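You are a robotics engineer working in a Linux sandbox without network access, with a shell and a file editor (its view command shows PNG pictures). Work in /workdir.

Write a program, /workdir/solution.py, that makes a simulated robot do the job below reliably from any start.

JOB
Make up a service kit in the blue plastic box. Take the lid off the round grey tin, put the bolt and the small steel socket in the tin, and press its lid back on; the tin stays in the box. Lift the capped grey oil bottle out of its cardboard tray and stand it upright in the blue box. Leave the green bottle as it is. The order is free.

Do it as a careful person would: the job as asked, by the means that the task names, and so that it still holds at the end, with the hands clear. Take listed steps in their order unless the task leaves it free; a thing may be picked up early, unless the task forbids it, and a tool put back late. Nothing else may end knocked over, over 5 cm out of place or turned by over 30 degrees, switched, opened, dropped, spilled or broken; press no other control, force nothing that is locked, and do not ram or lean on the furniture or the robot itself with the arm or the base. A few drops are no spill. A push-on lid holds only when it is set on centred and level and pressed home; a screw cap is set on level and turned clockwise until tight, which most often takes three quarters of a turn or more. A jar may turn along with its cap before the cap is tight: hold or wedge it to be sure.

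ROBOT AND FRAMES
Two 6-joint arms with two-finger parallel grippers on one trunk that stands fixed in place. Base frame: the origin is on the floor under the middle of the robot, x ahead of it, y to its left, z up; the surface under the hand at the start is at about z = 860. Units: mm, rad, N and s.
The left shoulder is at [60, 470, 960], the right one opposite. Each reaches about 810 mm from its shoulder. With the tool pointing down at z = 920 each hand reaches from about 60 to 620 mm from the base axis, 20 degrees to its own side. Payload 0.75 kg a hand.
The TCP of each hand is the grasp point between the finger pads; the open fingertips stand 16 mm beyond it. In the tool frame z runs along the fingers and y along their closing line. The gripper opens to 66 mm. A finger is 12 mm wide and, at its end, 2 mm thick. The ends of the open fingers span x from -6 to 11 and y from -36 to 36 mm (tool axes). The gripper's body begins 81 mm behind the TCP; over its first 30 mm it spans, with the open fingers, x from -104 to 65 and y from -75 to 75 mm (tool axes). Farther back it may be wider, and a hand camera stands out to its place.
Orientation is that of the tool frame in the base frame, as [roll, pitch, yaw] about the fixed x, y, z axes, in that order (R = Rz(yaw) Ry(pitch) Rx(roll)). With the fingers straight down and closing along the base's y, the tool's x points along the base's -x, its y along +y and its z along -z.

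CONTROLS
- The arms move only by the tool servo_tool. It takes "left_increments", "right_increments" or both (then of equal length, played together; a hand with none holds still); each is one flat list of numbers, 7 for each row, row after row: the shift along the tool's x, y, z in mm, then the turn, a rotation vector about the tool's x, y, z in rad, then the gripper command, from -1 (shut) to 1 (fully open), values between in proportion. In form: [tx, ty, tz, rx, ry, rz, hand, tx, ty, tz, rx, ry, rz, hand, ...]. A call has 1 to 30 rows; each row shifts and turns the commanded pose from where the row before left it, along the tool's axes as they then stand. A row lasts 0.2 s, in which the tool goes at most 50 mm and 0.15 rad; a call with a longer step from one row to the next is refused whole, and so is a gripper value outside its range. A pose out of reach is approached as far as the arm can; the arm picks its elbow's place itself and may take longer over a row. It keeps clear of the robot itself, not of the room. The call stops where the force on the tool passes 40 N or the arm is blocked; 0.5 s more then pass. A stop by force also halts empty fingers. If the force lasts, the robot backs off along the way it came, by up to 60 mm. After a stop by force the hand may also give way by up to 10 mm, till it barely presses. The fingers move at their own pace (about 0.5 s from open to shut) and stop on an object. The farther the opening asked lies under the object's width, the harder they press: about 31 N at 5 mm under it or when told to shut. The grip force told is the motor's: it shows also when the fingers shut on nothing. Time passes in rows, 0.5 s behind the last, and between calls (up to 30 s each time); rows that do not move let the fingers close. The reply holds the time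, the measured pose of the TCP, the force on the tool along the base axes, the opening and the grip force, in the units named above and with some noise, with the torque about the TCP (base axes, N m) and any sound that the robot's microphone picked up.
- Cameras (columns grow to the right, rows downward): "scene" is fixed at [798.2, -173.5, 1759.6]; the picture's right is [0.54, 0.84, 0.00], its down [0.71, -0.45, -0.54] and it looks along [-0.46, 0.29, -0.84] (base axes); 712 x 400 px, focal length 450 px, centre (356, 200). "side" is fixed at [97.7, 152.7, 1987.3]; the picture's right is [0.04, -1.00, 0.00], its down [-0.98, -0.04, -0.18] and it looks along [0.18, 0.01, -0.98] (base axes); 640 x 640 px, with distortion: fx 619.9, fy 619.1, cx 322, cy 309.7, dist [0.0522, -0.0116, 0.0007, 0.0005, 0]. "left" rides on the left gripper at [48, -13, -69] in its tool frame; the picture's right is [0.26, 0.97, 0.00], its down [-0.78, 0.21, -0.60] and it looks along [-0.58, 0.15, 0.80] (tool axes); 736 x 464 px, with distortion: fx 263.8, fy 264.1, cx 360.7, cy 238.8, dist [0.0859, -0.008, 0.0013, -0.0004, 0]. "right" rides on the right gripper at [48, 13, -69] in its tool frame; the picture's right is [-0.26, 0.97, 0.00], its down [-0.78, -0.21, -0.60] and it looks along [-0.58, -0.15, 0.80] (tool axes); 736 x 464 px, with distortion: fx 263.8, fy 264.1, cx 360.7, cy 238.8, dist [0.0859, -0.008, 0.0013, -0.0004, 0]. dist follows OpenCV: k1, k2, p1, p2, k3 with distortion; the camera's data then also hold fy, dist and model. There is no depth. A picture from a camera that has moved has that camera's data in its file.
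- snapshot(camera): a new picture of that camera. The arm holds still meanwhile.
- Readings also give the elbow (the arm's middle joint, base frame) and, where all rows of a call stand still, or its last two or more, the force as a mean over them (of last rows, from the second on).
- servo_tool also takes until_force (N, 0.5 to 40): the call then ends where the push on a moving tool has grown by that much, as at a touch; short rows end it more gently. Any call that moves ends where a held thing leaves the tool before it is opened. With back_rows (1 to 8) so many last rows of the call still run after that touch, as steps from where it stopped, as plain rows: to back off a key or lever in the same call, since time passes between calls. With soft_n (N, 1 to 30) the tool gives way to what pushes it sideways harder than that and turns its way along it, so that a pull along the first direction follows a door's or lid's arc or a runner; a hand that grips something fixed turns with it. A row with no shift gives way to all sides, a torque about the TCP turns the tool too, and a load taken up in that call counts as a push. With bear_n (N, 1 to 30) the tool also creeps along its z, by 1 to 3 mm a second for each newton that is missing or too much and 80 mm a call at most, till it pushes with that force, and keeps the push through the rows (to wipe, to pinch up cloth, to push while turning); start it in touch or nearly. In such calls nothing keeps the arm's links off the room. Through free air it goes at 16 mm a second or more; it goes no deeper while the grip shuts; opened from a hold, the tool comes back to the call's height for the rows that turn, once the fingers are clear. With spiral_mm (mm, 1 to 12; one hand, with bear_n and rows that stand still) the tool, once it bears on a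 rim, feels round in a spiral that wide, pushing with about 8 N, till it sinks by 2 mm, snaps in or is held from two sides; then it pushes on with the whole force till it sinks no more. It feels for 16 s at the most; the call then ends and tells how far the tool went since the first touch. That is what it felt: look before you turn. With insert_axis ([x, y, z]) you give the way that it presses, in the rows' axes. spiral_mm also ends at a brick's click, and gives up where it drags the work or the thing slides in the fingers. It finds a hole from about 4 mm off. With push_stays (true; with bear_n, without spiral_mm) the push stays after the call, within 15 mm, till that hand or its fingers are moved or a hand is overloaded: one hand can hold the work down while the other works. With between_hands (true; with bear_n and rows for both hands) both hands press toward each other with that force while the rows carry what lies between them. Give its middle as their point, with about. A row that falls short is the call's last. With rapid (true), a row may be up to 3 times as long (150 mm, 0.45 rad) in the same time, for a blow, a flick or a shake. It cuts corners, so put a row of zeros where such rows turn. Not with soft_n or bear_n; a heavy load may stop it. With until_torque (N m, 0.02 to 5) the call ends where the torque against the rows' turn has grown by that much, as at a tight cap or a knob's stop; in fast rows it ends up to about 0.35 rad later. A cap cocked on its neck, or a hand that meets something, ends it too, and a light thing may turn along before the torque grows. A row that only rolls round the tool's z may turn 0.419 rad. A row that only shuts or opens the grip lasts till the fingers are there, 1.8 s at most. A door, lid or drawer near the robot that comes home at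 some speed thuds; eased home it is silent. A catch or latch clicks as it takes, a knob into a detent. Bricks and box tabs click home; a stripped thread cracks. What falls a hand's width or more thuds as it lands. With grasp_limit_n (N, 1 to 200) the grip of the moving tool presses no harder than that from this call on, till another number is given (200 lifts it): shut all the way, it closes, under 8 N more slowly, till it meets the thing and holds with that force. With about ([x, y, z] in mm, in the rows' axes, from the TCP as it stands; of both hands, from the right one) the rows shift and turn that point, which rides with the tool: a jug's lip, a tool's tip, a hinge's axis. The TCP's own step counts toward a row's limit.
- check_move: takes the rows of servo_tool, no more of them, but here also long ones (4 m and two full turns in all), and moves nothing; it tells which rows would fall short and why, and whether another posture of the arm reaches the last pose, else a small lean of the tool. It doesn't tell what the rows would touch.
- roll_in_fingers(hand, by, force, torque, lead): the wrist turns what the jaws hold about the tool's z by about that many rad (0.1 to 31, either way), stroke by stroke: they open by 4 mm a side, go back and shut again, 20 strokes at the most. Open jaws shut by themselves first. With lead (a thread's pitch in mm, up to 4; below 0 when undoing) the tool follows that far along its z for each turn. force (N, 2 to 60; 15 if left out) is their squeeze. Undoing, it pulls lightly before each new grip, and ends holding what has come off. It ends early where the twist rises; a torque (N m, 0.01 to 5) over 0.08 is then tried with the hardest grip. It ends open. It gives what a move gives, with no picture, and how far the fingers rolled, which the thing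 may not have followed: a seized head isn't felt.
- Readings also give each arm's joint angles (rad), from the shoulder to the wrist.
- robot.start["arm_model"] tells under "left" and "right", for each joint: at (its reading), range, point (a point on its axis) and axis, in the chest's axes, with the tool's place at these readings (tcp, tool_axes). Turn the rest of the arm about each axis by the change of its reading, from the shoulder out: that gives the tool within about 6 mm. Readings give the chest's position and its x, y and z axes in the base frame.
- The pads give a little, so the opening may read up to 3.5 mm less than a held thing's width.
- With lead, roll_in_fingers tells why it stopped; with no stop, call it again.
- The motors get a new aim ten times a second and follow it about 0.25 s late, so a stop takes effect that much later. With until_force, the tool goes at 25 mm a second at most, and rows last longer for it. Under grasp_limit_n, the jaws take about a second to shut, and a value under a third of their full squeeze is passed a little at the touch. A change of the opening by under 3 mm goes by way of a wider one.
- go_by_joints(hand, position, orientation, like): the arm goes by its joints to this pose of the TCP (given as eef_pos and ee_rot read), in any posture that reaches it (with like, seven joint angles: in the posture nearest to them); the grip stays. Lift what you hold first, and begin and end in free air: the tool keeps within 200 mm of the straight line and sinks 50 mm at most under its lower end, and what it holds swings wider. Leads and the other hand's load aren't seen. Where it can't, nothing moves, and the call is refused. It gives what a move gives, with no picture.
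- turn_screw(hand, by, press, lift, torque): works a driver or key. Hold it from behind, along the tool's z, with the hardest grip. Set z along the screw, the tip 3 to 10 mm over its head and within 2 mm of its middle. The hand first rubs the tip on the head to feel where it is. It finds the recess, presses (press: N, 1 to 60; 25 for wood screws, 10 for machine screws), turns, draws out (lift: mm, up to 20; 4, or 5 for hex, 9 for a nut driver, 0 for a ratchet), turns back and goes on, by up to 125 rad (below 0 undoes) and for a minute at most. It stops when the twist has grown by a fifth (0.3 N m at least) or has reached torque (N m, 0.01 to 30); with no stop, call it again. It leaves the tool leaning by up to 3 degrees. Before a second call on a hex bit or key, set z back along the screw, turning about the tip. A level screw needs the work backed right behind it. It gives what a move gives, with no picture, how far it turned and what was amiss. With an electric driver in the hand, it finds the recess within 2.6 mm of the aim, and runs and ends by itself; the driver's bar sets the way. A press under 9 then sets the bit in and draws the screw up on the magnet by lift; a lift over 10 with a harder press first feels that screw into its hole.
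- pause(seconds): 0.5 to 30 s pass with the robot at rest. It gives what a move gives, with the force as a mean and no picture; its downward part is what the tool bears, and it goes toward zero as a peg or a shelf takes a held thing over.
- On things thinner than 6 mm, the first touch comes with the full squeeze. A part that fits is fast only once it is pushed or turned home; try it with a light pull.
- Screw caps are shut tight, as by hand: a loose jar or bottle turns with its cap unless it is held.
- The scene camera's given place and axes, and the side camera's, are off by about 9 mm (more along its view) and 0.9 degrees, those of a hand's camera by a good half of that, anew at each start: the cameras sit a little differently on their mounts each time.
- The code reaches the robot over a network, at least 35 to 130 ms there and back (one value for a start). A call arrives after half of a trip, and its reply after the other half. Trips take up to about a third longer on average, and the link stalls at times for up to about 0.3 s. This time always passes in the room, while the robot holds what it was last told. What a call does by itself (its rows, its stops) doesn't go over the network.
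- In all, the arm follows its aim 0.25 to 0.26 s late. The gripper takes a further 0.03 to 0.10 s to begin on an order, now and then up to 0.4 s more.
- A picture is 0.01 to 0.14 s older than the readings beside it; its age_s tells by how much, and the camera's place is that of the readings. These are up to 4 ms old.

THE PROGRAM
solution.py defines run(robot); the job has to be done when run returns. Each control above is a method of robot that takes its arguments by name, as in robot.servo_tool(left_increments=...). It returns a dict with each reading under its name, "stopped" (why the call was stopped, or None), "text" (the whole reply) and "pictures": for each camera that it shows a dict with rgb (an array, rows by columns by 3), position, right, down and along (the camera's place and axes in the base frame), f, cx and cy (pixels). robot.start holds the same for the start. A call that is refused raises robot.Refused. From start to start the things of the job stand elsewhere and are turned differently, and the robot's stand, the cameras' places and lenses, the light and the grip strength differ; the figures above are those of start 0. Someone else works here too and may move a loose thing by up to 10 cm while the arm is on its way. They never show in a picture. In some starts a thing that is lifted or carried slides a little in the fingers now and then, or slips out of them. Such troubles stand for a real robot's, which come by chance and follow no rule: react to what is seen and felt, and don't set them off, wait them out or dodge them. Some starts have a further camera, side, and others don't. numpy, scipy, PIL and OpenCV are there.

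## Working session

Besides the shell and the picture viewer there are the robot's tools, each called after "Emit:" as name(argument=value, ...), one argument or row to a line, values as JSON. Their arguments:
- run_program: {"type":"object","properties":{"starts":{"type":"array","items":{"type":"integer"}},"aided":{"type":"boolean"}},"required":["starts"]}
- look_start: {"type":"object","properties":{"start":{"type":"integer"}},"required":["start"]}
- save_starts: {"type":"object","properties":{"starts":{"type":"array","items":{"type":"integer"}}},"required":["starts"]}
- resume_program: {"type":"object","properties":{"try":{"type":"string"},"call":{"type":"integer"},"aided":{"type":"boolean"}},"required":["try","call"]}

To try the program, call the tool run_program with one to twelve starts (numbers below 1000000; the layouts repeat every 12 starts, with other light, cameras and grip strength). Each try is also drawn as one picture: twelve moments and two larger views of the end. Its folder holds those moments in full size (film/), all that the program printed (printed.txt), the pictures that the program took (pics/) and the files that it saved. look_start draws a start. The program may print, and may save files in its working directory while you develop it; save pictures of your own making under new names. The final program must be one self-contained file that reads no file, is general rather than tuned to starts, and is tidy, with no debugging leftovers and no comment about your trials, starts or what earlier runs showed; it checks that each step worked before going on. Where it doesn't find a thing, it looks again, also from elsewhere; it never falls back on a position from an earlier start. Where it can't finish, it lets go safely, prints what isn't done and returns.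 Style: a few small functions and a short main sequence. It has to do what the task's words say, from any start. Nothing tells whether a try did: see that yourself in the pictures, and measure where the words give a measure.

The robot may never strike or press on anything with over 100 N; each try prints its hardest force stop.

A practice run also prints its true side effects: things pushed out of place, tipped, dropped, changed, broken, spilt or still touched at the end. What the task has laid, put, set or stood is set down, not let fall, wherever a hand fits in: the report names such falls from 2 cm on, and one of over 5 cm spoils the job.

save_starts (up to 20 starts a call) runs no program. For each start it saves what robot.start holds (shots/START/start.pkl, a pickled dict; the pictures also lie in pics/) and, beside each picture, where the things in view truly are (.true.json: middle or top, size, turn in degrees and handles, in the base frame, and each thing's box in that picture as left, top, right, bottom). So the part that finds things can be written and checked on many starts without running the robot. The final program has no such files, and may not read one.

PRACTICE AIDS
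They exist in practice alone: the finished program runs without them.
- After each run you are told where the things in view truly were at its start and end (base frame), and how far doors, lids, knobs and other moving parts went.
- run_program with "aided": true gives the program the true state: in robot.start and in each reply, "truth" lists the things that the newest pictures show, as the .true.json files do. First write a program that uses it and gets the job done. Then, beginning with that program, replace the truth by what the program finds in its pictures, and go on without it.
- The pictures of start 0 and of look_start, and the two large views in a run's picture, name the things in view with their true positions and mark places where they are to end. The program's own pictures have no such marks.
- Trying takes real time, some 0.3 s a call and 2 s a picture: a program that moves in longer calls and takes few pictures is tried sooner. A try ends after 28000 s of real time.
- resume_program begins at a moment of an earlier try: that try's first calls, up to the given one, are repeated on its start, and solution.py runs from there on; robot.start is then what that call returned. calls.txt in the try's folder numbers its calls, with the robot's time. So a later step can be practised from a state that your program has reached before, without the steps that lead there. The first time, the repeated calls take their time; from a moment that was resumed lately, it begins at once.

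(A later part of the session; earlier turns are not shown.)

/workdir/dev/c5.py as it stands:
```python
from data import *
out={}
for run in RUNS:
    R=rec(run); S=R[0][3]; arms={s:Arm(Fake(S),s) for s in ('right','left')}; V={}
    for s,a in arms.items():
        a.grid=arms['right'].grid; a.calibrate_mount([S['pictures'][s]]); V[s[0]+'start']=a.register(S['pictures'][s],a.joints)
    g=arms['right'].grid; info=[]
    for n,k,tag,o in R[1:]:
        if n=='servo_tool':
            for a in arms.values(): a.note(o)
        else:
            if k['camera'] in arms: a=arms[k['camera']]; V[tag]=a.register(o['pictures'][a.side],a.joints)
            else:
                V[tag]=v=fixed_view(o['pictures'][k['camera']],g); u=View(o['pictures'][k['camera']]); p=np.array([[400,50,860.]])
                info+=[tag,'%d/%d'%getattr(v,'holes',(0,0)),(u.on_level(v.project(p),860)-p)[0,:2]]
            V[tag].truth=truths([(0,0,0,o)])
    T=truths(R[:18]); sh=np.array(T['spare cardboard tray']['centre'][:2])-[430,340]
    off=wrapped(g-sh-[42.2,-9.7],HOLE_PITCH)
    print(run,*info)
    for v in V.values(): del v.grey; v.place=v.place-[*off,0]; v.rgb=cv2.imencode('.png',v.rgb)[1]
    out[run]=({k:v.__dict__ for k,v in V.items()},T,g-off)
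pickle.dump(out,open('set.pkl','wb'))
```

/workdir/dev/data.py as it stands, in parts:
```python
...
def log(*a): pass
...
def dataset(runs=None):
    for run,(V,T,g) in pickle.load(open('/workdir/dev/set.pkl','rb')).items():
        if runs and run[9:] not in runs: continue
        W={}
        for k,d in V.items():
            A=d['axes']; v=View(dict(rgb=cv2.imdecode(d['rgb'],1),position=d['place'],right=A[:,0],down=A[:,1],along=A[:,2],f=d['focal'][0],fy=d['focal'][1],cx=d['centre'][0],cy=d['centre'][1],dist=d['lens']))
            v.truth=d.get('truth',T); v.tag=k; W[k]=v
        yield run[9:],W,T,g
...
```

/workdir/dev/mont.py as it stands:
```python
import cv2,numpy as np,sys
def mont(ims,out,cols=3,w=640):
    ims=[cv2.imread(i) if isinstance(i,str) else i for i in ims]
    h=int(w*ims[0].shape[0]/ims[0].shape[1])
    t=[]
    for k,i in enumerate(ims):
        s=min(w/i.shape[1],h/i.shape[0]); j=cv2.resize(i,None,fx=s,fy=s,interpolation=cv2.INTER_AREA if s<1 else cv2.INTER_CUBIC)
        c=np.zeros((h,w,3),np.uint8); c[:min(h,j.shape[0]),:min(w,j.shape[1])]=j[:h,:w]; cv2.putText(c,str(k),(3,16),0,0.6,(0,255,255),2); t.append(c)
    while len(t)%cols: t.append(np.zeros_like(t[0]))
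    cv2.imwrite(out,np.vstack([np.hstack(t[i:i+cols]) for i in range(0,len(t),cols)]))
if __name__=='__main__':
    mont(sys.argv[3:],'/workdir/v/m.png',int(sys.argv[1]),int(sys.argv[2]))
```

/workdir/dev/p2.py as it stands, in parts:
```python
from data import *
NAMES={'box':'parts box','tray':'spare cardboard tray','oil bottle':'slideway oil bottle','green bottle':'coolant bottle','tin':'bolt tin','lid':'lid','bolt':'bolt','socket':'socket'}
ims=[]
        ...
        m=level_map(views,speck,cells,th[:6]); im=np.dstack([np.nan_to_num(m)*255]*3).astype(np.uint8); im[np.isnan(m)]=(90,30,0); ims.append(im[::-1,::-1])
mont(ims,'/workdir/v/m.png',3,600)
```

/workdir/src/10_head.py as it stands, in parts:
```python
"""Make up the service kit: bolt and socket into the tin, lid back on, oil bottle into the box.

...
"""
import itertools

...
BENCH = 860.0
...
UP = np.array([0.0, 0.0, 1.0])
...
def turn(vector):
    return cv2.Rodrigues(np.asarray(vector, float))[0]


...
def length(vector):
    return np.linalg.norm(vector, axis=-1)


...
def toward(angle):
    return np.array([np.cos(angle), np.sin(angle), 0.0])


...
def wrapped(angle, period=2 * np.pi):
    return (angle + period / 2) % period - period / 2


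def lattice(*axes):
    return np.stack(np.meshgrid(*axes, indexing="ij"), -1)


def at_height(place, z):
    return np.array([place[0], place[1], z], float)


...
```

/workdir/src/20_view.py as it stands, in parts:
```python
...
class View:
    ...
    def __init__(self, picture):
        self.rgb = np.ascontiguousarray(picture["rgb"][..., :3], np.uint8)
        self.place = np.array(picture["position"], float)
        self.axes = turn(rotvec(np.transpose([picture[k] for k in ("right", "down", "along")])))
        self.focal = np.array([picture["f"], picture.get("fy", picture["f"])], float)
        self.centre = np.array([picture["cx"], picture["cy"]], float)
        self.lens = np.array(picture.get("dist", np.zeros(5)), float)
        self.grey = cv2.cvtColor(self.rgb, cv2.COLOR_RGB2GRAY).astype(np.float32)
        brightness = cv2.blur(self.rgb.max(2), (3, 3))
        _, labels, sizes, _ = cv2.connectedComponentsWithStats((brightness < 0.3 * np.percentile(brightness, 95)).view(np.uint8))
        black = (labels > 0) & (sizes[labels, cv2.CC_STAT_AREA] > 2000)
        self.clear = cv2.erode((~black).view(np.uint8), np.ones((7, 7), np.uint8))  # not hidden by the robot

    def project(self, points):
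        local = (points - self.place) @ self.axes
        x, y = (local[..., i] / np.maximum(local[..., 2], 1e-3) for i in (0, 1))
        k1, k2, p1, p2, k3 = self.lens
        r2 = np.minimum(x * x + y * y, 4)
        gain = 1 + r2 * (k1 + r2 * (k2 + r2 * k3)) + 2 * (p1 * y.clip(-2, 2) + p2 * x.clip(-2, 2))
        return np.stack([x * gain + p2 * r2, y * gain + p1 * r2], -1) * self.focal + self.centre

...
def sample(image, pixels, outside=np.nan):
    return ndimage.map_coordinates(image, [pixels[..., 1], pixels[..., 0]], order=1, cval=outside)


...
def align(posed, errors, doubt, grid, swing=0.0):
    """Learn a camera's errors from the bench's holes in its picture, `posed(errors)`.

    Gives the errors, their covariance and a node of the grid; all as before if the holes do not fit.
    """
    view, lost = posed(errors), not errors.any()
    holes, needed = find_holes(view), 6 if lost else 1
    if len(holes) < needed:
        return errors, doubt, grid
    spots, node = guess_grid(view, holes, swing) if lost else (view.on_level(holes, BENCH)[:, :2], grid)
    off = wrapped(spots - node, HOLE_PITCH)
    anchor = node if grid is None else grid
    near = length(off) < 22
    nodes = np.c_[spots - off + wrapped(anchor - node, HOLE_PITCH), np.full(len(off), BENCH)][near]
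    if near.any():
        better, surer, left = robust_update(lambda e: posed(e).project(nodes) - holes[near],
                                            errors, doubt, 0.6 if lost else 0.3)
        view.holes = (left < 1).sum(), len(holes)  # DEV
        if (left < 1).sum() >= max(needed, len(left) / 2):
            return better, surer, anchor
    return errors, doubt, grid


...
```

```bash
cd /workdir; cat > src/40_things.py <<'E'

# ---------------------------------------------------------------- things

def contrast(rgb, more, less):
    """How far one colour channel outshines another, from -1 to 1."""
    more, less = rgb[..., more].astype(np.float32), rgb[..., less].astype(np.float32)
    return (more - less) / (more + less + 20)


def ramp(value, low, high):
    return np.clip((value - low) / (high - low), 0, 1)


def blue(rgb):
    return ramp(contrast(rgb, 2, 0), 0.12, 0.34)


def red(rgb):
    return ramp(contrast(rgb, 0, 1), 0.2, 0.4)


def green(rgb):
    return ramp(np.minimum(contrast(rgb, 1, 0), contrast(rgb, 1, 2)), 0.08, 0.2)


def brown(rgb):
    return ramp(contrast(rgb, 0, 2), 0.1, 0.24) * (1 - red(rgb)) * (1 - green(rgb))


def rings(*sections):
    """A shape as level rings of points, each ring (height, half length, half width, corner radius)."""
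    way = np.array([toward(angle) for angle in (np.arange(32) + 0.5) * np.pi / 16])
    return np.array([np.sign(way) * [a - r, b - r, 0] + r * way + z * UP for z, a, b, r in sections])


def lathe(*sections):
    """A round shape from its (height, radius) sections."""
    return rings(*[(z, r, r, r) for z, r in sections])


def laid(shape, height):
    """A shape laid along x, with its axis at this height."""
    return shape[..., [2, 0, 1]] + height * UP


def facets(shape):
    """The four-sided facets between a shape's rings."""
    ahead = np.roll(shape, 1, 1)
    return np.stack([shape[:-1], ahead[:-1], ahead[1:], shape[1:]], 2).reshape(-1, 4, 3)


def skin(shape):
    """Points a few millimetres apart all over a shape's facets."""
    points = []
    for a, b, c, d in facets(shape):
        shares = [np.linspace(0, 1, 2 + int(length(side) / 6)) for side in (c - d, d - a)]
        u, v = lattice(*shares).reshape(-1, 2).T
        points.append(a + np.outer(u, b - a) + np.outer(v, d - a) + np.outer(u * v, a - b + c - d))
    points = np.vstack(points)
    return points[np.unique(np.round(points / 3), axis=0, return_index=True)[1]]


class Thing:
    """A thing that stands at `place`, turned by `yaw`.

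    It is found by its marks: runs of its rings, whose outline is sought `height` above its foot.
    With a `tint` they are patches of that colour; without, they are bare metal.
    """

    def __init__(self, name, shape, marks, height, tint=None, foot=BENCH):
        self.name, self.shape, self.skin = name, shape, skin(shape)
        self.marks, self.height, self.tint = [shape[run].reshape(-1, 3) for run in marks], height, tint
        self.place, self.yaw = foot * UP, 0.0

    def posed(self, points):
        return self.place + points @ turn(self.yaw * UP).T

    def outline(self, eye):
        """Points along the marks' outlines as seen from `eye`, and outward normals (complex, from `place`)."""
        points, normals = [], []
        for mark in self.marks:
            flat = (cast(self.posed(mark), eye, self.place[2] + self.height) - self.place)[:, :2]
            corners = cv2.convexHull(flat.astype(np.float32))[:, 0] @ [1, 1j]
            corners = np.append(corners, corners[0])
            way = np.r_[0, np.cumsum(np.abs(np.diff(corners)))]
            stops = np.linspace(0, way[-1], int(np.clip(way[-1] / 2.5, 28, 64)), endpoint=False) + 0.3
            here, ahead = np.interp([stops, stops + 0.1], way, corners)
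            points.append(here)
            normals.append(-1j * (ahead - here) / np.abs(ahead - here))
        return np.concatenate(points), np.concatenate(normals)


def cast(points, eye, z):
    """Where points seem to lie on the level z, as seen from `eye`."""
    rays = points - eye
    return eye + rays * (z - eye[2]) / np.minimum(rays[..., 2:], -20)


def level_cells(middle, reach, step, z):
    counts = (np.broadcast_to(reach, 2) / step).astype(int)
    return lattice(*[m + step * np.arange(-n, n + 1) for m, n in zip(middle, counts)], [z])[:, :, 0]


def level_picture(view, cells, screens):
    """What a view shows at level cells, and where neither the robot nor the screens hide them."""
    pixels = view.project(cells).astype(np.float32)
    corner, step = cells[0, 0], cells[1, 0, 0] - cells[0, 0, 0]
    hidden = np.zeros(cells.shape[:2], np.uint8)
    for thing in screens:
        for shadow in (cast(thing.posed(facets(thing.shape)), view.place, corner[2]) - corner) / step:
            cv2.fillConvexPoly(hidden, shadow[:, 1::-1].astype(np.int32), 1)
    hidden = cv2.dilate(hidden, np.ones((1 + 2 * int(4 / step),) * 2, np.uint8))
    return (cv2.remap(view.rgb, pixels, None, cv2.INTER_LINEAR, borderMode=cv2.BORDER_REPLICATE),
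            cv2.remap(view.clear, pixels, None, cv2.INTER_NEAREST) > hidden)


def edge_fields(views, tint, cells, screens):
    """Each view's share of the edges at level cells, as complex numbers that add up to 1 at most.

    They point out of a tint's patch. Without a tint their angle is doubled, so that both ways agree.
    """
    step = cells[1, 0, 0] - cells[0, 0, 0]
    blur = max(1, 1.2 / step) if tint else max(0.7, 0.6 / step)
    fields, total = [], 0.1
    for view in views:
        rgb, seen = level_picture(view, cells, screens)
        image = tint(rgb) if tint else np.log(rgb.mean(2, np.float32) + 25)
        along_x, along_y = np.gradient(cv2.GaussianBlur(image, (0, 0), blur))
        fall = -(along_x + 1j * along_y) * 2.5 * blur
        weight = (seen * (view.focal[0] / length(cells - view.place)) ** 2).astype(np.float32)
        fields.append(weight * (fall if tint else fall ** 2 / (np.abs(fall) ** 2 + 0.01)))
        total = total + weight
    return [(field / total).astype(np.complex64) for field in fields]


def match(thing, groups, reach, step, turns, screens):
    """Shift and turn a thing to where its outline best meets the edges; give how well it does.

    `groups` are (eye, views): the outline as seen from each eye is sought in those views.
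    """
    outlines = [thing.outline(eye) for eye, _ in groups]
    pad = int(min(max(np.abs(points).max() for points, _ in outlines), 300) / step) + 2
    cells = level_cells(thing.place, np.add(reach, pad * step), step, thing.place[2] + thing.height)
    shares = iter(edge_fields([view for _, views in groups for view in views], thing.tint, cells, screens))
    fields = [sum(next(shares) for _ in views) for _, views in groups]
    rows, columns = np.subtract(cells.shape[:2], 2 * pad)
    best, yaw = -1, thing.yaw
    for angle in turns:
        sides = np.zeros((4, rows, columns), np.float32)
        for field, (points, normals) in zip(fields, outlines):
            facing = np.round((np.angle(normals) - yaw) / (np.pi / 2)).astype(int) % 4
            ways = (normals * np.exp(1j * angle)).conj() ** (1 if thing.tint else 2) / np.bincount(facing)[facing]
            for point, way, side in zip(points * np.exp(1j * angle) / step, ways, facing):
                i, j = pad + round(point.real), pad + round(point.imag)
                if abs(point) < pad - 1:
                    sides[side] += (complex(way) * field[i:i + rows, j:j + columns]).real
        score = np.sqrt(np.maximum(sides, 0)).mean(0) ** 2
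        if score.max() > best:
            i, j = np.unravel_index(score.argmax(), score.shape)
            best, thing.place, thing.yaw = score.max(), cells[pad + i, pad + j] - thing.height * UP, yaw + angle
    return best


def spot(thing, views, middle, reach, screens=()):
    """A copy of the thing where the views best show it within reach of `middle`, with its `score`."""
    found, overhead = copy.copy(thing), 1e6 * UP
    found.place = at_height(middle, thing.place[2])
    radius = np.abs(found.outline(overhead)[0])
    step = max(1.5, radius.min() / 25)
    swing = 1.5 * step / radius.max() * (np.ptp(radius) > 1)
    turns = np.arange(0, np.pi * len(thing.marks), swing) if swing else [0.0]
    match(found, [(overhead, views)], reach, step, turns, screens)
    found.score = match(found, [(view.place, [view]) for view in views], max(10, 2 * step), step / 3,
                        np.unique(np.linspace(-swing, swing, 7)), screens)
    return found


def tint_at(views, tint, points):
    """How much of a tint the views show at each of these points, as a mean over the views."""
    return np.mean([sample(tint(view.rgb), view.project(points), 0) for view in views], 0)


def bottle_yaw(bottle, views):
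    """The yaw at which a bottle's body covers the least of the cardboard that is seen round it."""
    body = rings(*[(z, 55, 26, 15) for z in range(10, 140, 20)]).reshape(-1, 3)
    yaws = np.arange(0, np.pi, 0.04)
    covered = tint_at(views, brown, np.array([bottle.place + body @ turn(yaw * UP).T for yaw in yaws])).mean(1)
    return yaws[ndimage.gaussian_filter1d(covered, 3, mode="wrap").argmin()]


def bare_spots(views, screens):
    """Places on the bench, each with the radius that is bare round it."""
    cells = level_cells((380, 0), (260, 480), 2, BENCH)
    edges = np.abs(sum(edge_fields(views, None, cells, screens)))
    labels, _ = ndimage.label(edges > 0.2, np.ones((3, 3)))
    taken = (labels > 0) & (np.bincount(labels.ravel())[labels] > 90)
    bench = np.zeros(edges.shape, np.uint8)
    holes = (np.vstack([view.nodes for view in views]) - cells[0, 0])[:, 1::-1] / 2
    cv2.fillConvexPoly(bench, cv2.convexHull(holes.astype(np.int32)), 1)
    seen = np.any([level_picture(view, cells, screens)[1] for view in views], 0)
    bare = ndimage.binary_dilation(bench, iterations=9) & seen & ~taken
    room = 2 * ndimage.distance_transform_edt(np.pad(bare, 1))[1:-1, 1:-1]
    return cells[::5, ::5].reshape(-1, 3), room[::5, ::5].ravel()


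BOX = rings((0, 137, 87, 12), (62, 143, 93, 14), (62, 150, 100, 18), (75, 150, 100, 18), (75, 140, 90, 12))
TRAY = rings((0, 229.5, 103, 1), (52, 229.5, 103, 1), (52, 217, 100, 1))
BOTTLE = rings((0, 58.5, 29, 16), (147, 58.5, 29, 16), (170, 45, 26, 20), (192, 17, 17, 17),
               (204, 20, 20, 20), (226, 20, 20, 20), (226, 1, 1, 1))
TIN = lathe((0, 43), (70, 43))
LID = lathe((0, 45.5), (16, 45.5), (26, 6), (35, 6), (37, 10.5), (40, 11), (44, 8), (44, 1))
BOLT = laid(lathe((-29, 1), (-29, 9.2), (-22.5, 9.2), (-22.5, 4.8), (29, 4.8)), 7.5)
SOCKET = lathe((0, 9), (28, 9), (28, 1))


def make_things():
    return [Thing("box", BOX, [slice(0, 4)], 72, blue),
            Thing("tray", TRAY, [slice(2, 3)], 52, brown),
            Thing("oil bottle", BOTTLE, [slice(4, 6)], 220, red, BENCH + 3),
            Thing("green bottle", BOTTLE, [slice(4, 6)], 220, red, BENCH + 3),
            Thing("tin", TIN, [slice(1, 2)], 70, None, BENCH + 4),
            Thing("lid", LID, [slice(4, 7)], 40, brown, BENCH + 60),
            Thing("bolt", BOLT, [slice(1, 3), slice(3, 5)], 7.5),
            Thing("socket", SOCKET, [slice(0, 2)], 28)]
E
sed -i 's/^import itertools/import copy\nimport itertools/' src/10_head.py
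python3 - <<'E'
s=open('/workdir/src/20_view.py').read()
s=s.replace("""        brightness = cv2.blur(""","""        self.nodes = np.zeros((0, 3))  # the bench's holes that it shows
        brightness = cv2.blur(""")
s=s.replace("""            return better, surer, anchor""","""            view.nodes = nodes[left < 1]
            return better, surer, anchor""")
open('/workdir/src/20_view.py','w').write(s)
s=open('/workdir/dev/data.py').read()
s=s.replace("v.tag=k; W[k]=v","v.tag=k; v.nodes=d['nodes']; W[k]=v")
open('/workdir/dev/data.py','w').write(s)
E
cat > dev/p1.py <<'E'
from data import *
import time
NAMES={'box':'parts box','tray':'spare cardboard tray','oil bottle':'slideway oil bottle','green bottle':'coolant bottle','tin':'bolt tin','lid':'lid','bolt':'bolt','socket':'socket'}
mode=sys.argv[1]; ims=[]
for run,V,T,g in dataset(sys.argv[2:]):
    t0=time.time()
    S=[v for k,v in V.items() if k[1:] in('start','s1','s2','s3','park') or k=='scene' and mode!='h' or k=='side' and mode=='a']
    box,tray,oil,grn,tin,lid,bolt,sock=make_things(); out=[]
    def do(t,views,mid,reach,scr=(),T=T):
        f=spot(t,views,np.array(mid),reach,scr); t.place,t.yaw=p,y=f.place,f.yaw
        names=[NAMES[t.name]] if 'bottle' not in t.name else ['slideway oil bottle','coolant bottle']
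        tr=min((T[n] for n in names),key=lambda tr:length(p[:2]-tr['centre'][:2])); d=p[:2]-tr['centre'][:2]
        if 'bottle' in t.name: y=t.yaw=bottle_yaw(t,S)
        dy=np.degrees(wrapped(y-np.radians(tr['yaw']+90*(t is tray)),np.pi))
        out.append(f'{t.name[:3]} {f.score:.2f} {d[0]:.1f},{d[1]:.1f}'+(f',{dy:.0f}°' if t not in (lid,sock) else '')+'|')
    do(box,S,(430,0),(200,400)); do(tray,S,(430,200),(130,400)); do(oil,S,tray.place[:2],(200,330)); do(grn,S,tray.place[:2],(200,330),[oil]); do(lid,S,box.place[:2],(120,120))
    out.append('g%.2f/%.2f'%tuple(tint_at(S,green,t.posed(lathe((150,20),(165,20)))).mean() for t in (oil,grn)))
    tin.place[:2]=lid.place[:2]
    scr=[box,tray,oil,grn,tin,lid]
    do(bolt,S,(370,0),(190,350),scr); do(sock,S,(370,0),(190,350),scr+[bolt])
    P,room=bare_spots(S,scr+[bolt,sock]); ims.append(cv2.resize(cv2.applyColorMap(np.clip(room*3,0,255).astype(np.uint8).reshape(53,-1)[::-1,::-1],cv2.COLORMAP_TURBO),None,fx=4,fy=4,interpolation=0))
    for t,o in ((bolt,sock),(sock,bolt),(lid,bolt)):
        for k,v in V.items():
            if t.name.replace('lid','tin') in k: do(t,[v],t.place[:2],(110,110),scr+[o] if t is not lid else [],{**T,**v.truth})
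    print(run,*out,'%.0fs'%(time.time()-t0),flush=True)
mont(ims,'/workdir/v/m.png',4,400)
E
cd dev; python3 c5.py >/dev/null; python3 p1.py s
```

```text
12 box 0.19 0.0,0.6,-2°| tra 0.20 -1.3,-4.0,0°| oil 0.07 -15.8,10.5,54°| gre 0.21 -2.3,1.0,6°| lid 0.59 0.0,0.1| g0.00/0.00 bol 0.20 5.5,-3.0,1°| soc 0.51 0.0,0.5| bol 0.28 6.5,-3.5,-2°| bol 0.46 0.5,0.5,1°| soc 0.68 0.0,0.5| soc 0.72 0.0,0.5| lid 0.79 0.0,0.6| lid 0.87 0.0,0.6| 7s
13 box 0.21 1.4,0.6,-1°| tra 0.17 -1.3,-2.7,-0°| oil 0.35 4.2,2.8,3°| gre 0.57 1.7,-0.2,-2°| lid 0.62 -0.1,0.1| g0.37/0.00 bol 0.49 0.5,0.0,2°| soc 0.60 0.0,-0.5| bol 0.47 1.5,-0.5,2°| bol 0.37 1.5,0.0,1°| soc 0.61 -1.0,0.5| soc 0.75 0.0,-0.5| lid 0.81 0.4,0.1| lid 0.89 0.4,0.6| 6s
14 box 0.23 0.0,-0.2,1°| tra 0.24 -1.3,-2.0,-0°| oil 0.30 3.7,-0.0,-4°| gre 0.26 0.2,1.0,-2°| lid 0.35 -0.5,-0.2| g0.46/0.00 bol 0.34 0.0,0.0,1°| soc 0.57 0.0,0.5| bol 0.37 0.0,-0.5,2°| bol 0.53 0.0,0.0,2°| soc 0.65 -1.5,1.5| soc 0.65 -2.0,2.0| lid 0.43 0.0,0.3| lid 0.59 0.0,0.3| 6s
15 box 0.19 -2.6,1.2,2°| tra 0.23 -1.3,-3.3,-0°| oil 0.42 0.7,0.7,-8°| gre 0.37 2.2,-0.3,-2°| lid 0.52 -0.1,0.7| g0.40/0.00 bol 0.22 0.5,6.5,1°| soc 0.47 0.0,0.5| bol 0.40 0.0,0.0,1°| bol 0.31 -0.5,0.5,1°| soc 0.62 0.0,1.0| soc 0.66 0.0,0.5| lid 0.73 0.4,0.7| lid 0.85 0.4,0.7| 5s
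16 box 0.15 -2.6,0.6,1°| tra 0.19 -1.3,-2.7,-0°| oil 0.49 1.2,0.3,34°| gre 0.35 2.7,-0.2,-2°| lid 0.63 -0.1,0.1| g0.00/0.42 bol 0.48 1.0,-1.0,1°| soc 0.55 0.5,-0.5| bol 0.43 1.0,-1.0,-0°| bol 0.28 2.5,-1.0,4°| soc 0.62 0.5,0.0| soc 0.65 -1.0,1.5| lid 0.84 -0.1,0.6| lid 0.89 0.4,0.1| 5s
17 box 0.31 -0.6,-0.8,0°| tra 0.22 0.0,-2.0,-0°| oil 0.33 -2.0,2.0,2°| gre 0.29 -1.0,1.0,5°| lid 0.43 -0.1,0.2| g0.22/0.00 bol 0.37 2.0,1.0,7°| soc 0.55 -1.0,0.5| bol 0.54 1.5,0.0,2°| bol 0.32 2.0,0.5,6°| soc 0.69 -1.5,1.0| lid 0.60 0.4,0.2| lid 0.75 0.4,0.2| 6s
6 box 0.14 0.0,0.2,-1°| tra 0.21 -2.7,-4.0,0°| oil 0.40 -0.2,-1.5,25°| gre 0.59 -0.2,-0.5,20°| lid 0.66 0.0,0.2| g0.00/0.37 bol 0.27 -3.0,-8.0,-0°| soc 0.62 0.0,0.0| bol 0.48 1.0,0.0,1°| bol 0.40 -3.0,-6.5,1°| soc 0.68 -0.5,0.0| soc 0.76 -1.0,2.0| lid 0.85 0.5,0.7| lid 0.91 0.0,0.2| 6s
19 box 0.11 -1.3,-1.1,1°| tra 0.20 -2.0,-3.3,1°| oil 0.40 1.0,0.2,-3°| gre 0.40 2.0,1.2,38°| lid 0.63 -0.3,-0.1| g0.00/0.27 bol 0.43 0.0,0.0,2°| soc 0.63 0.5,-0.5| bol 0.34 -0.5,0.0,6°| bol 0.36 0.0,-1.0,1°| soc 0.52 0.0,-0.5| soc 0.54 -2.0,1.0| lid 0.85 -0.3,0.4| lid 0.90 -0.3,0.4| 6s
20 box 0.14 4.0,0.6,-0°| tra 0.21 -1.3,-4.0,0°| oil 0.45 0.2,0.5,-34°| gre 0.41 0.7,-0.5,-5°| lid 0.67 0.0,0.1| g0.32/0.00 bol 0.26 -1.5,7.0,3°| soc 0.60 0.5,0.0| bol 0.54 -1.0,1.0,2°| soc 0.60 -1.5,1.0| soc 0.66 -1.5,0.5| lid 0.85 0.0,0.1| lid 0.92 0.0,0.6| 6s
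9 box 0.12 1.4,1.9,-0°| tra 0.20 -1.3,-1.3,1°| oil 0.43 1.2,0.2,-11°| gre 0.44 -0.3,-0.3,-7°| lid 0.64 0.4,-0.1| g0.48/0.00 bol 0.47 0.0,-1.0,0°| soc 0.60 0.5,-0.5| bol 0.43 0.5,0.0,0°| bol 0.41 -2.5,-6.0,0°| soc 0.70 -0.5,-1.5| soc 0.74 -0.5,-1.5| lid 0.85 -0.1,0.4| lid 0.92 -0.1,0.4| 6s
10 box 0.15 -0.6,0.6,0°| tra 0.19 -2.0,-2.7,1°| oil 0.06 -12.0,-6.2,24°| gre 0.45 1.5,-0.7,-0°| lid 0.59 -0.1,0.1| g0.37/0.00 bol 0.36 -0.5,0.0,2°| soc 0.69 0.0,0.5| bol 0.42 -0.5,-0.5,3°| soc 0.69 0.0,0.5| lid 0.82 0.4,0.6| lid 0.88 1.4,1.1| 6s
23 box 0.21 -1.3,0.6,0°| tra 0.18 -1.3,-4.0,-0°| oil 0.29 -0.8,-0.5,36°| gre 0.43 2.2,-0.0,-0°| lid 0.62 -0.3,0.1| g0.42/0.00 bol 0.48 0.0,0.5,3°| soc 0.60 0.0,-1.0| bol 0.45 -0.5,0.5,3°| soc 0.61 -1.0,0.0| soc 0.68 -1.0,1.0| lid 0.81 0.2,0.1| lid 0.88 0.2,0.6| 6s
```

View /workdir/v/m.png

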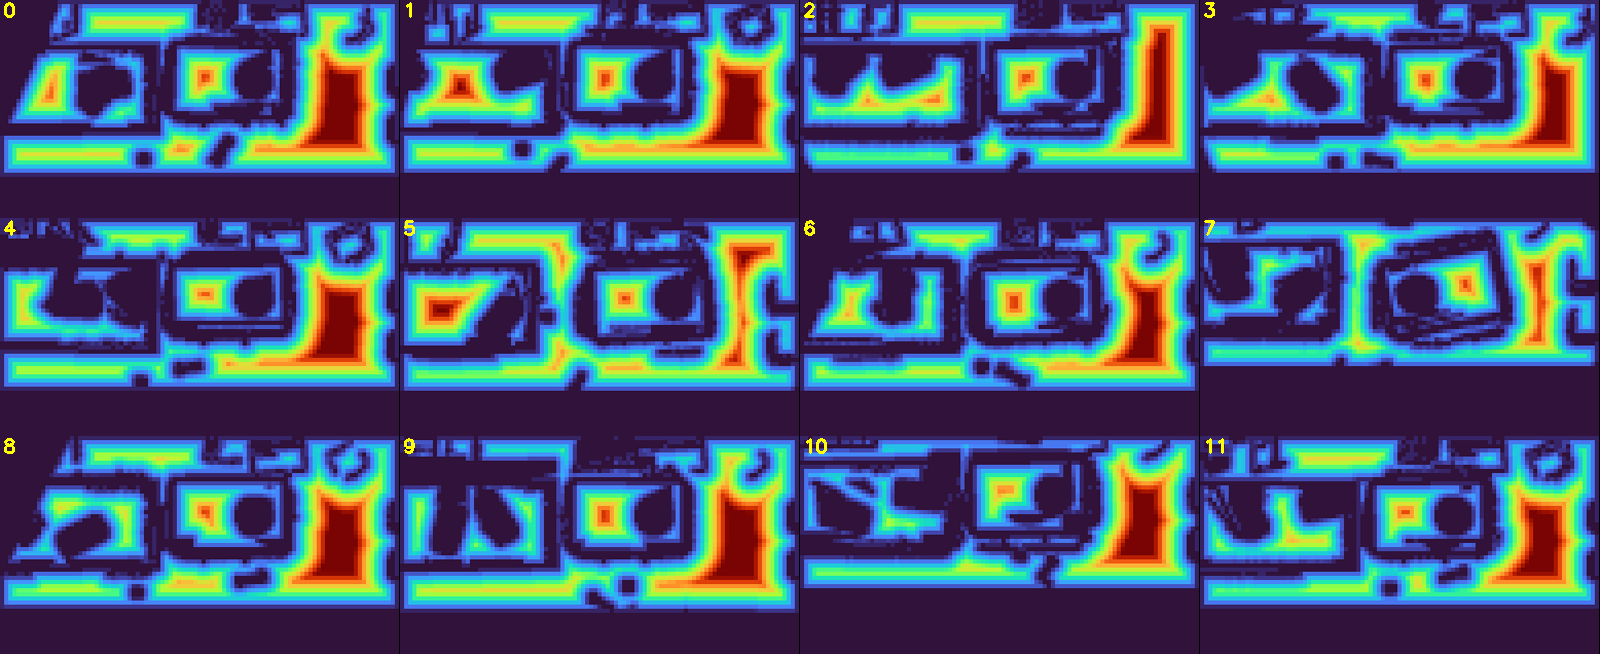

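```bash
cd /workdir; ls; ls src dev runs; cat src/10_head.py src/20_view.py
```

```text
__pycache__
dev
pics
runs
shots
solution.py
src
start0
tab.py
v
dev:
a1.py
a2.py
base.py
c1.py
c2.py
c3.py
c4.py
c5.py
cam.py
data.py
devlog.py
e1.py
e2.py
e3.py
e4.py
e5.py
e6.py
e7.py
e8.py
ecommon.py
err.pkl
err.py
err2.py
err3.py
fing.py
holes.py
mk.sh
mont.py
p1.py
p2.py
p3.py
s1.py
s2.py
s3.py
set.pkl
t1.py

runs:
002_start0
003_start0
004_start0
004_start1
004_start2
005_start0
006_start0
007_start0
007_start3
008_start0
009_start0
009_start1
009_start10
009_start11
009_start2
009_start3
009_start4
009_start5
009_start6
009_start7
009_start8
009_start9
010_start10
010_start12
010_start13
010_start14
010_start15
010_start16
010_start17
010_start19
010_start20
010_start23
010_start6
010_start9

src:
10_head.py
20_view.py
30_arm.py
40_things.py
"""Make up the service kit: bolt and socket into the tin, lid back on, oil bottle into the box.

Each arm calibrates itself on the bench's grid of holes, so that pictures and moves share one
frame. Things are found by fitting their known shapes to the pictures. Units: mm, rad, N.
"""
import copy
import itertools

import cv2
import numpy as np
from scipy import ndimage
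from scipy.spatial.transform import Rotation

BENCH = 860.0
HOLE_PITCH = 101.6
UP = np.array([0.0, 0.0, 1.0])


class Trouble(Exception):
    """A step could not be done."""


# ---------------------------------------------------------------- geometry

def turn(vector):
    return cv2.Rodrigues(np.asarray(vector, float))[0]


def rotvec(matrix):
    return Rotation.from_matrix(matrix).as_rotvec()


def length(vector):
    return np.linalg.norm(vector, axis=-1)


def unit(vector):
    return vector / length(vector)[..., None]


def toward(angle):
    return np.array([np.cos(angle), np.sin(angle), 0.0])


def bearing(vector):
    return np.arctan2(vector[1], vector[0])


def wrapped(angle, period=2 * np.pi):
    return (angle + period / 2) % period - period / 2


def lattice(*axes):
    return np.stack(np.meshgrid(*axes, indexing="ij"), -1)


def at_height(place, z):
    return np.array([place[0], place[1], z], float)


def attitude(heading, lean=0.0, lean_to=None):
    """Tool axes: fingers down, camera facing `heading`, fingertips leaning toward `lean_to`."""
    side = np.cross(toward(heading if lean_to is None else lean_to), UP)
    return turn(lean * side) @ turn(heading * UP) @ np.diag([-1.0, 1.0, -1.0])


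def slopes(function, x, steps):
    """A function's value and its Jacobian by finite differences."""
    value = function(x)
    return value, np.stack([(function(x + d) - value) / d.sum() for d in np.diag(steps)], -1)


# ---------------------------------------------------------------- pictures

class View:
    """A picture with the place, axes and lens of its camera."""

    def __init__(self, picture):
        self.rgb = np.ascontiguousarray(picture["rgb"][..., :3], np.uint8)
        self.place = np.array(picture["position"], float)
        self.axes = turn(rotvec(np.transpose([picture[k] for k in ("right", "down", "along")])))
        self.focal = np.array([picture["f"], picture.get("fy", picture["f"])], float)
        self.centre = np.array([picture["cx"], picture["cy"]], float)
        self.lens = np.array(picture.get("dist", np.zeros(5)), float)
        self.grey = cv2.cvtColor(self.rgb, cv2.COLOR_RGB2GRAY).astype(np.float32)
        self.nodes = np.zeros((0, 3))  # the bench's holes that it shows
        brightness = cv2.blur(self.rgb.max(2), (3, 3))
        _, labels, sizes, _ = cv2.connectedComponentsWithStats((brightness < 0.3 * np.percentile(brightness, 95)).view(np.uint8))
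        black = (labels > 0) & (sizes[labels, cv2.CC_STAT_AREA] > 2000)
        self.clear = cv2.erode((~black).view(np.uint8), np.ones((7, 7), np.uint8))  # not hidden by the robot

    def project(self, points):
        local = (points - self.place) @ self.axes
        x, y = (local[..., i] / np.maximum(local[..., 2], 1e-3) for i in (0, 1))
        k1, k2, p1, p2, k3 = self.lens
        r2 = np.minimum(x * x + y * y, 4)
        gain = 1 + r2 * (k1 + r2 * (k2 + r2 * k3)) + 2 * (p1 * y.clip(-2, 2) + p2 * x.clip(-2, 2))
        return np.stack([x * gain + p2 * r2, y * gain + p1 * r2], -1) * self.focal + self.centre

    def rays(self, pixels):
        flat = ((np.asarray(pixels, float) - self.centre) / self.focal).reshape(-1, 1, 2)
        flat = cv2.undistortPointsIter(flat, np.eye(3), self.lens, None, None, (3, 20, 1e-8))[:, 0]
        return unit(np.c_[flat, np.ones(len(flat))]) @ self.axes.T

    def on_level(self, pixels, z):
        """Where the rays of these pixels meet the level z."""
        rays = self.rays(pixels)
        return self.place + rays * ((z - self.place[2]) / np.minimum(rays[:, 2], -1e-3))[:, None]


def sample(image, pixels, outside=np.nan):
    return ndimage.map_coordinates(image, [pixels[..., 1], pixels[..., 0]], order=1, cval=outside)


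def find_holes(view):
    """The pixels of the small round dark spots on the bench."""
    grey = cv2.GaussianBlur(view.grey, (0, 0), 0.7)
    ground = cv2.morphologyEx(grey, cv2.MORPH_CLOSE, np.ones((31, 31), np.uint8))
    shade = grey / np.maximum(ground, 1)
    labels, _ = ndimage.label((shade < 0.66) & (ground > 60))
    holes = []
    for index, (rows, columns) in enumerate(ndimage.find_objects(labels), 1):
        y, x = np.nonzero(labels[rows, columns] == index)
        around = shade[max(rows.start - 3, 0):rows.stop + 3, max(columns.start - 3, 0):columns.stop + 3]
        if not 2 < len(x) < 900 or around.shape != (y.max() + 7, x.max() + 7):
            continue
        if min(around[[0, -1]].min(), around[:, [0, -1]].min()) < 0.7:
            continue
        pixel = np.average([x, y], 1, 1 - around[y + 3, x + 3]) + [columns.start, rows.start]
        spot = view.on_level(pixel + [[0, 0], [1, 0], [0, 1]], BENCH)[:, :2]
        scale = spot[1:] - spot[0]
        narrow, wide = 4 * np.sqrt(np.linalg.eigvalsh(scale.T @ (np.cov(x, y) + np.eye(2) / 12) @ scale))
        if 3 < narrow and wide < min(11, 1.8 * narrow):
            holes.append(pixel)
    return np.reshape(holes, (-1, 2))


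def guess_grid(view, holes, swing):
    """Lay the holes on the bench, turning the camera by up to `swing` so that they form a grid.

    Gives their places, and the place of one node of that grid.
    """
    tilt = np.arange(-swing, swing + 1e-3, 0.0105)
    turns = Rotation.from_rotvec(lattice(tilt, tilt, tilt).reshape(-1, 3)).as_matrix()
    rays = view.rays(holes) @ turns.transpose(0, 2, 1)
    spots = view.place[:2] + rays[..., :2] * (BENCH - view.place[2]) / np.minimum(rays[..., 2:], -0.05)
    waves = np.exp(2j * np.pi * spots / HOLE_PITCH).sum(1)
    best = np.abs(waves).sum(1).argmax()
    return spots[best], np.angle(waves[best]) * HOLE_PITCH / (2 * np.pi)


def robust_update(misses, mean, cov, noise, start=None):
    """Bayes update of a Gaussian by the residuals `misses(x)`, of which some may be outliers.

    Gives the new mean and covariance, and the residuals that are left.
    """
    x = mean if start is None else start
    prior = np.linalg.inv(cov)
    for width in noise * np.array([30, 10, 4, 2, 2]):
        miss, jacobian = slopes(misses, x, 1e-3 * np.sqrt(np.diag(cov)))
        weight = 1 / (1 + (miss * miss).sum(1) / width ** 2) ** 2 / (width / 2) ** 2
        information = prior + np.einsum("n,nki,nkj->ij", weight, jacobian, jacobian)
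        pull = prior @ (mean - x) - np.einsum("n,nki,nk->i", weight, jacobian, miss)
        x = x + np.linalg.solve(information, pull)
    return x, np.linalg.inv(information), length(misses(x))


def align(posed, errors, doubt, grid, swing=0.0):
    """Learn a camera's errors from the bench's holes in its picture, `posed(errors)`.

    Gives the errors, their covariance and a node of the grid; all as before if the holes do not fit.
    """
    view, lost = posed(errors), not errors.any()
    holes, needed = find_holes(view), 6 if lost else 1
    if len(holes) < needed:
        return errors, doubt, grid
    spots, node = guess_grid(view, holes, swing) if lost else (view.on_level(holes, BENCH)[:, :2], grid)
    off = wrapped(spots - node, HOLE_PITCH)
    anchor = node if grid is None else grid
    near = length(off) < 22
    nodes = np.c_[spots - off + wrapped(anchor - node, HOLE_PITCH), np.full(len(off), BENCH)][near]
    if near.any():
        better, surer, left = robust_update(lambda e: posed(e).project(nodes) - holes[near],
                                            errors, doubt, 0.6 if lost else 0.3)
        view.holes = (left < 1).sum(), len(holes)  # DEV
        if (left < 1).sum() >= max(needed, len(left) / 2):
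            view.nodes = nodes[left < 1]
            return better, surer, anchor
    return errors, doubt, grid


def fixed_view(picture, grid):
    """The view of a fixed camera, with its pose corrected."""
    view = View(picture)
    place, axes = view.place, view.axes

    def posed(errors):
        view.place, view.axes = place + errors[:3], turn(errors[3:]) @ axes
        return view

    return posed(align(posed, np.zeros(6), np.diag(np.repeat([10, 0.015], 3) ** 2), grid)[0])


def fit_outline(looks, outline, guess, spread, reaches):
    """Move a shape till its outline lies where each look's image falls most steeply.

    `looks` are (view, image) pairs; `outline(view, x)` gives pixels and outward normals.
    Gives the shape's parameters and the share of its visible outline that was met.
    """
    x = guess = np.array(guess, float)
    for reach in reaches:
        steps = np.arange(-reach - 1, reach + 1.1, 0.25)
        edges = []
        for view, image in looks:
            pixels, normals = outline(view, x)
            profile = sample(image, pixels[:, None] + steps[:, None] * normals[:, None])
            fall = np.nan_to_num(profile[:, :-8] - profile[:, 8:])
            clear = fall.max(1) > max(0.25 * np.percentile(fall.max(1), 80), 1e-3)
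            edge = pixels + normals * steps[4 + fall.argmax(1), None]
            edges.append((view, edge[clear], normals[clear], clear, np.isfinite(profile).all(1).sum()))

        def misses(x):
            return np.concatenate([((outline(view, x)[0][clear] - edge) * normals).sum(1, keepdims=True)
                                   for view, edge, normals, clear, _ in edges])

        x, _, left = robust_update(misses, guess, np.diag(np.square(spread)), max(0.4, reach / 8), x)
    return x, (left < 1).sum() / max(sum(e[-1] for e in edges), 30)
```

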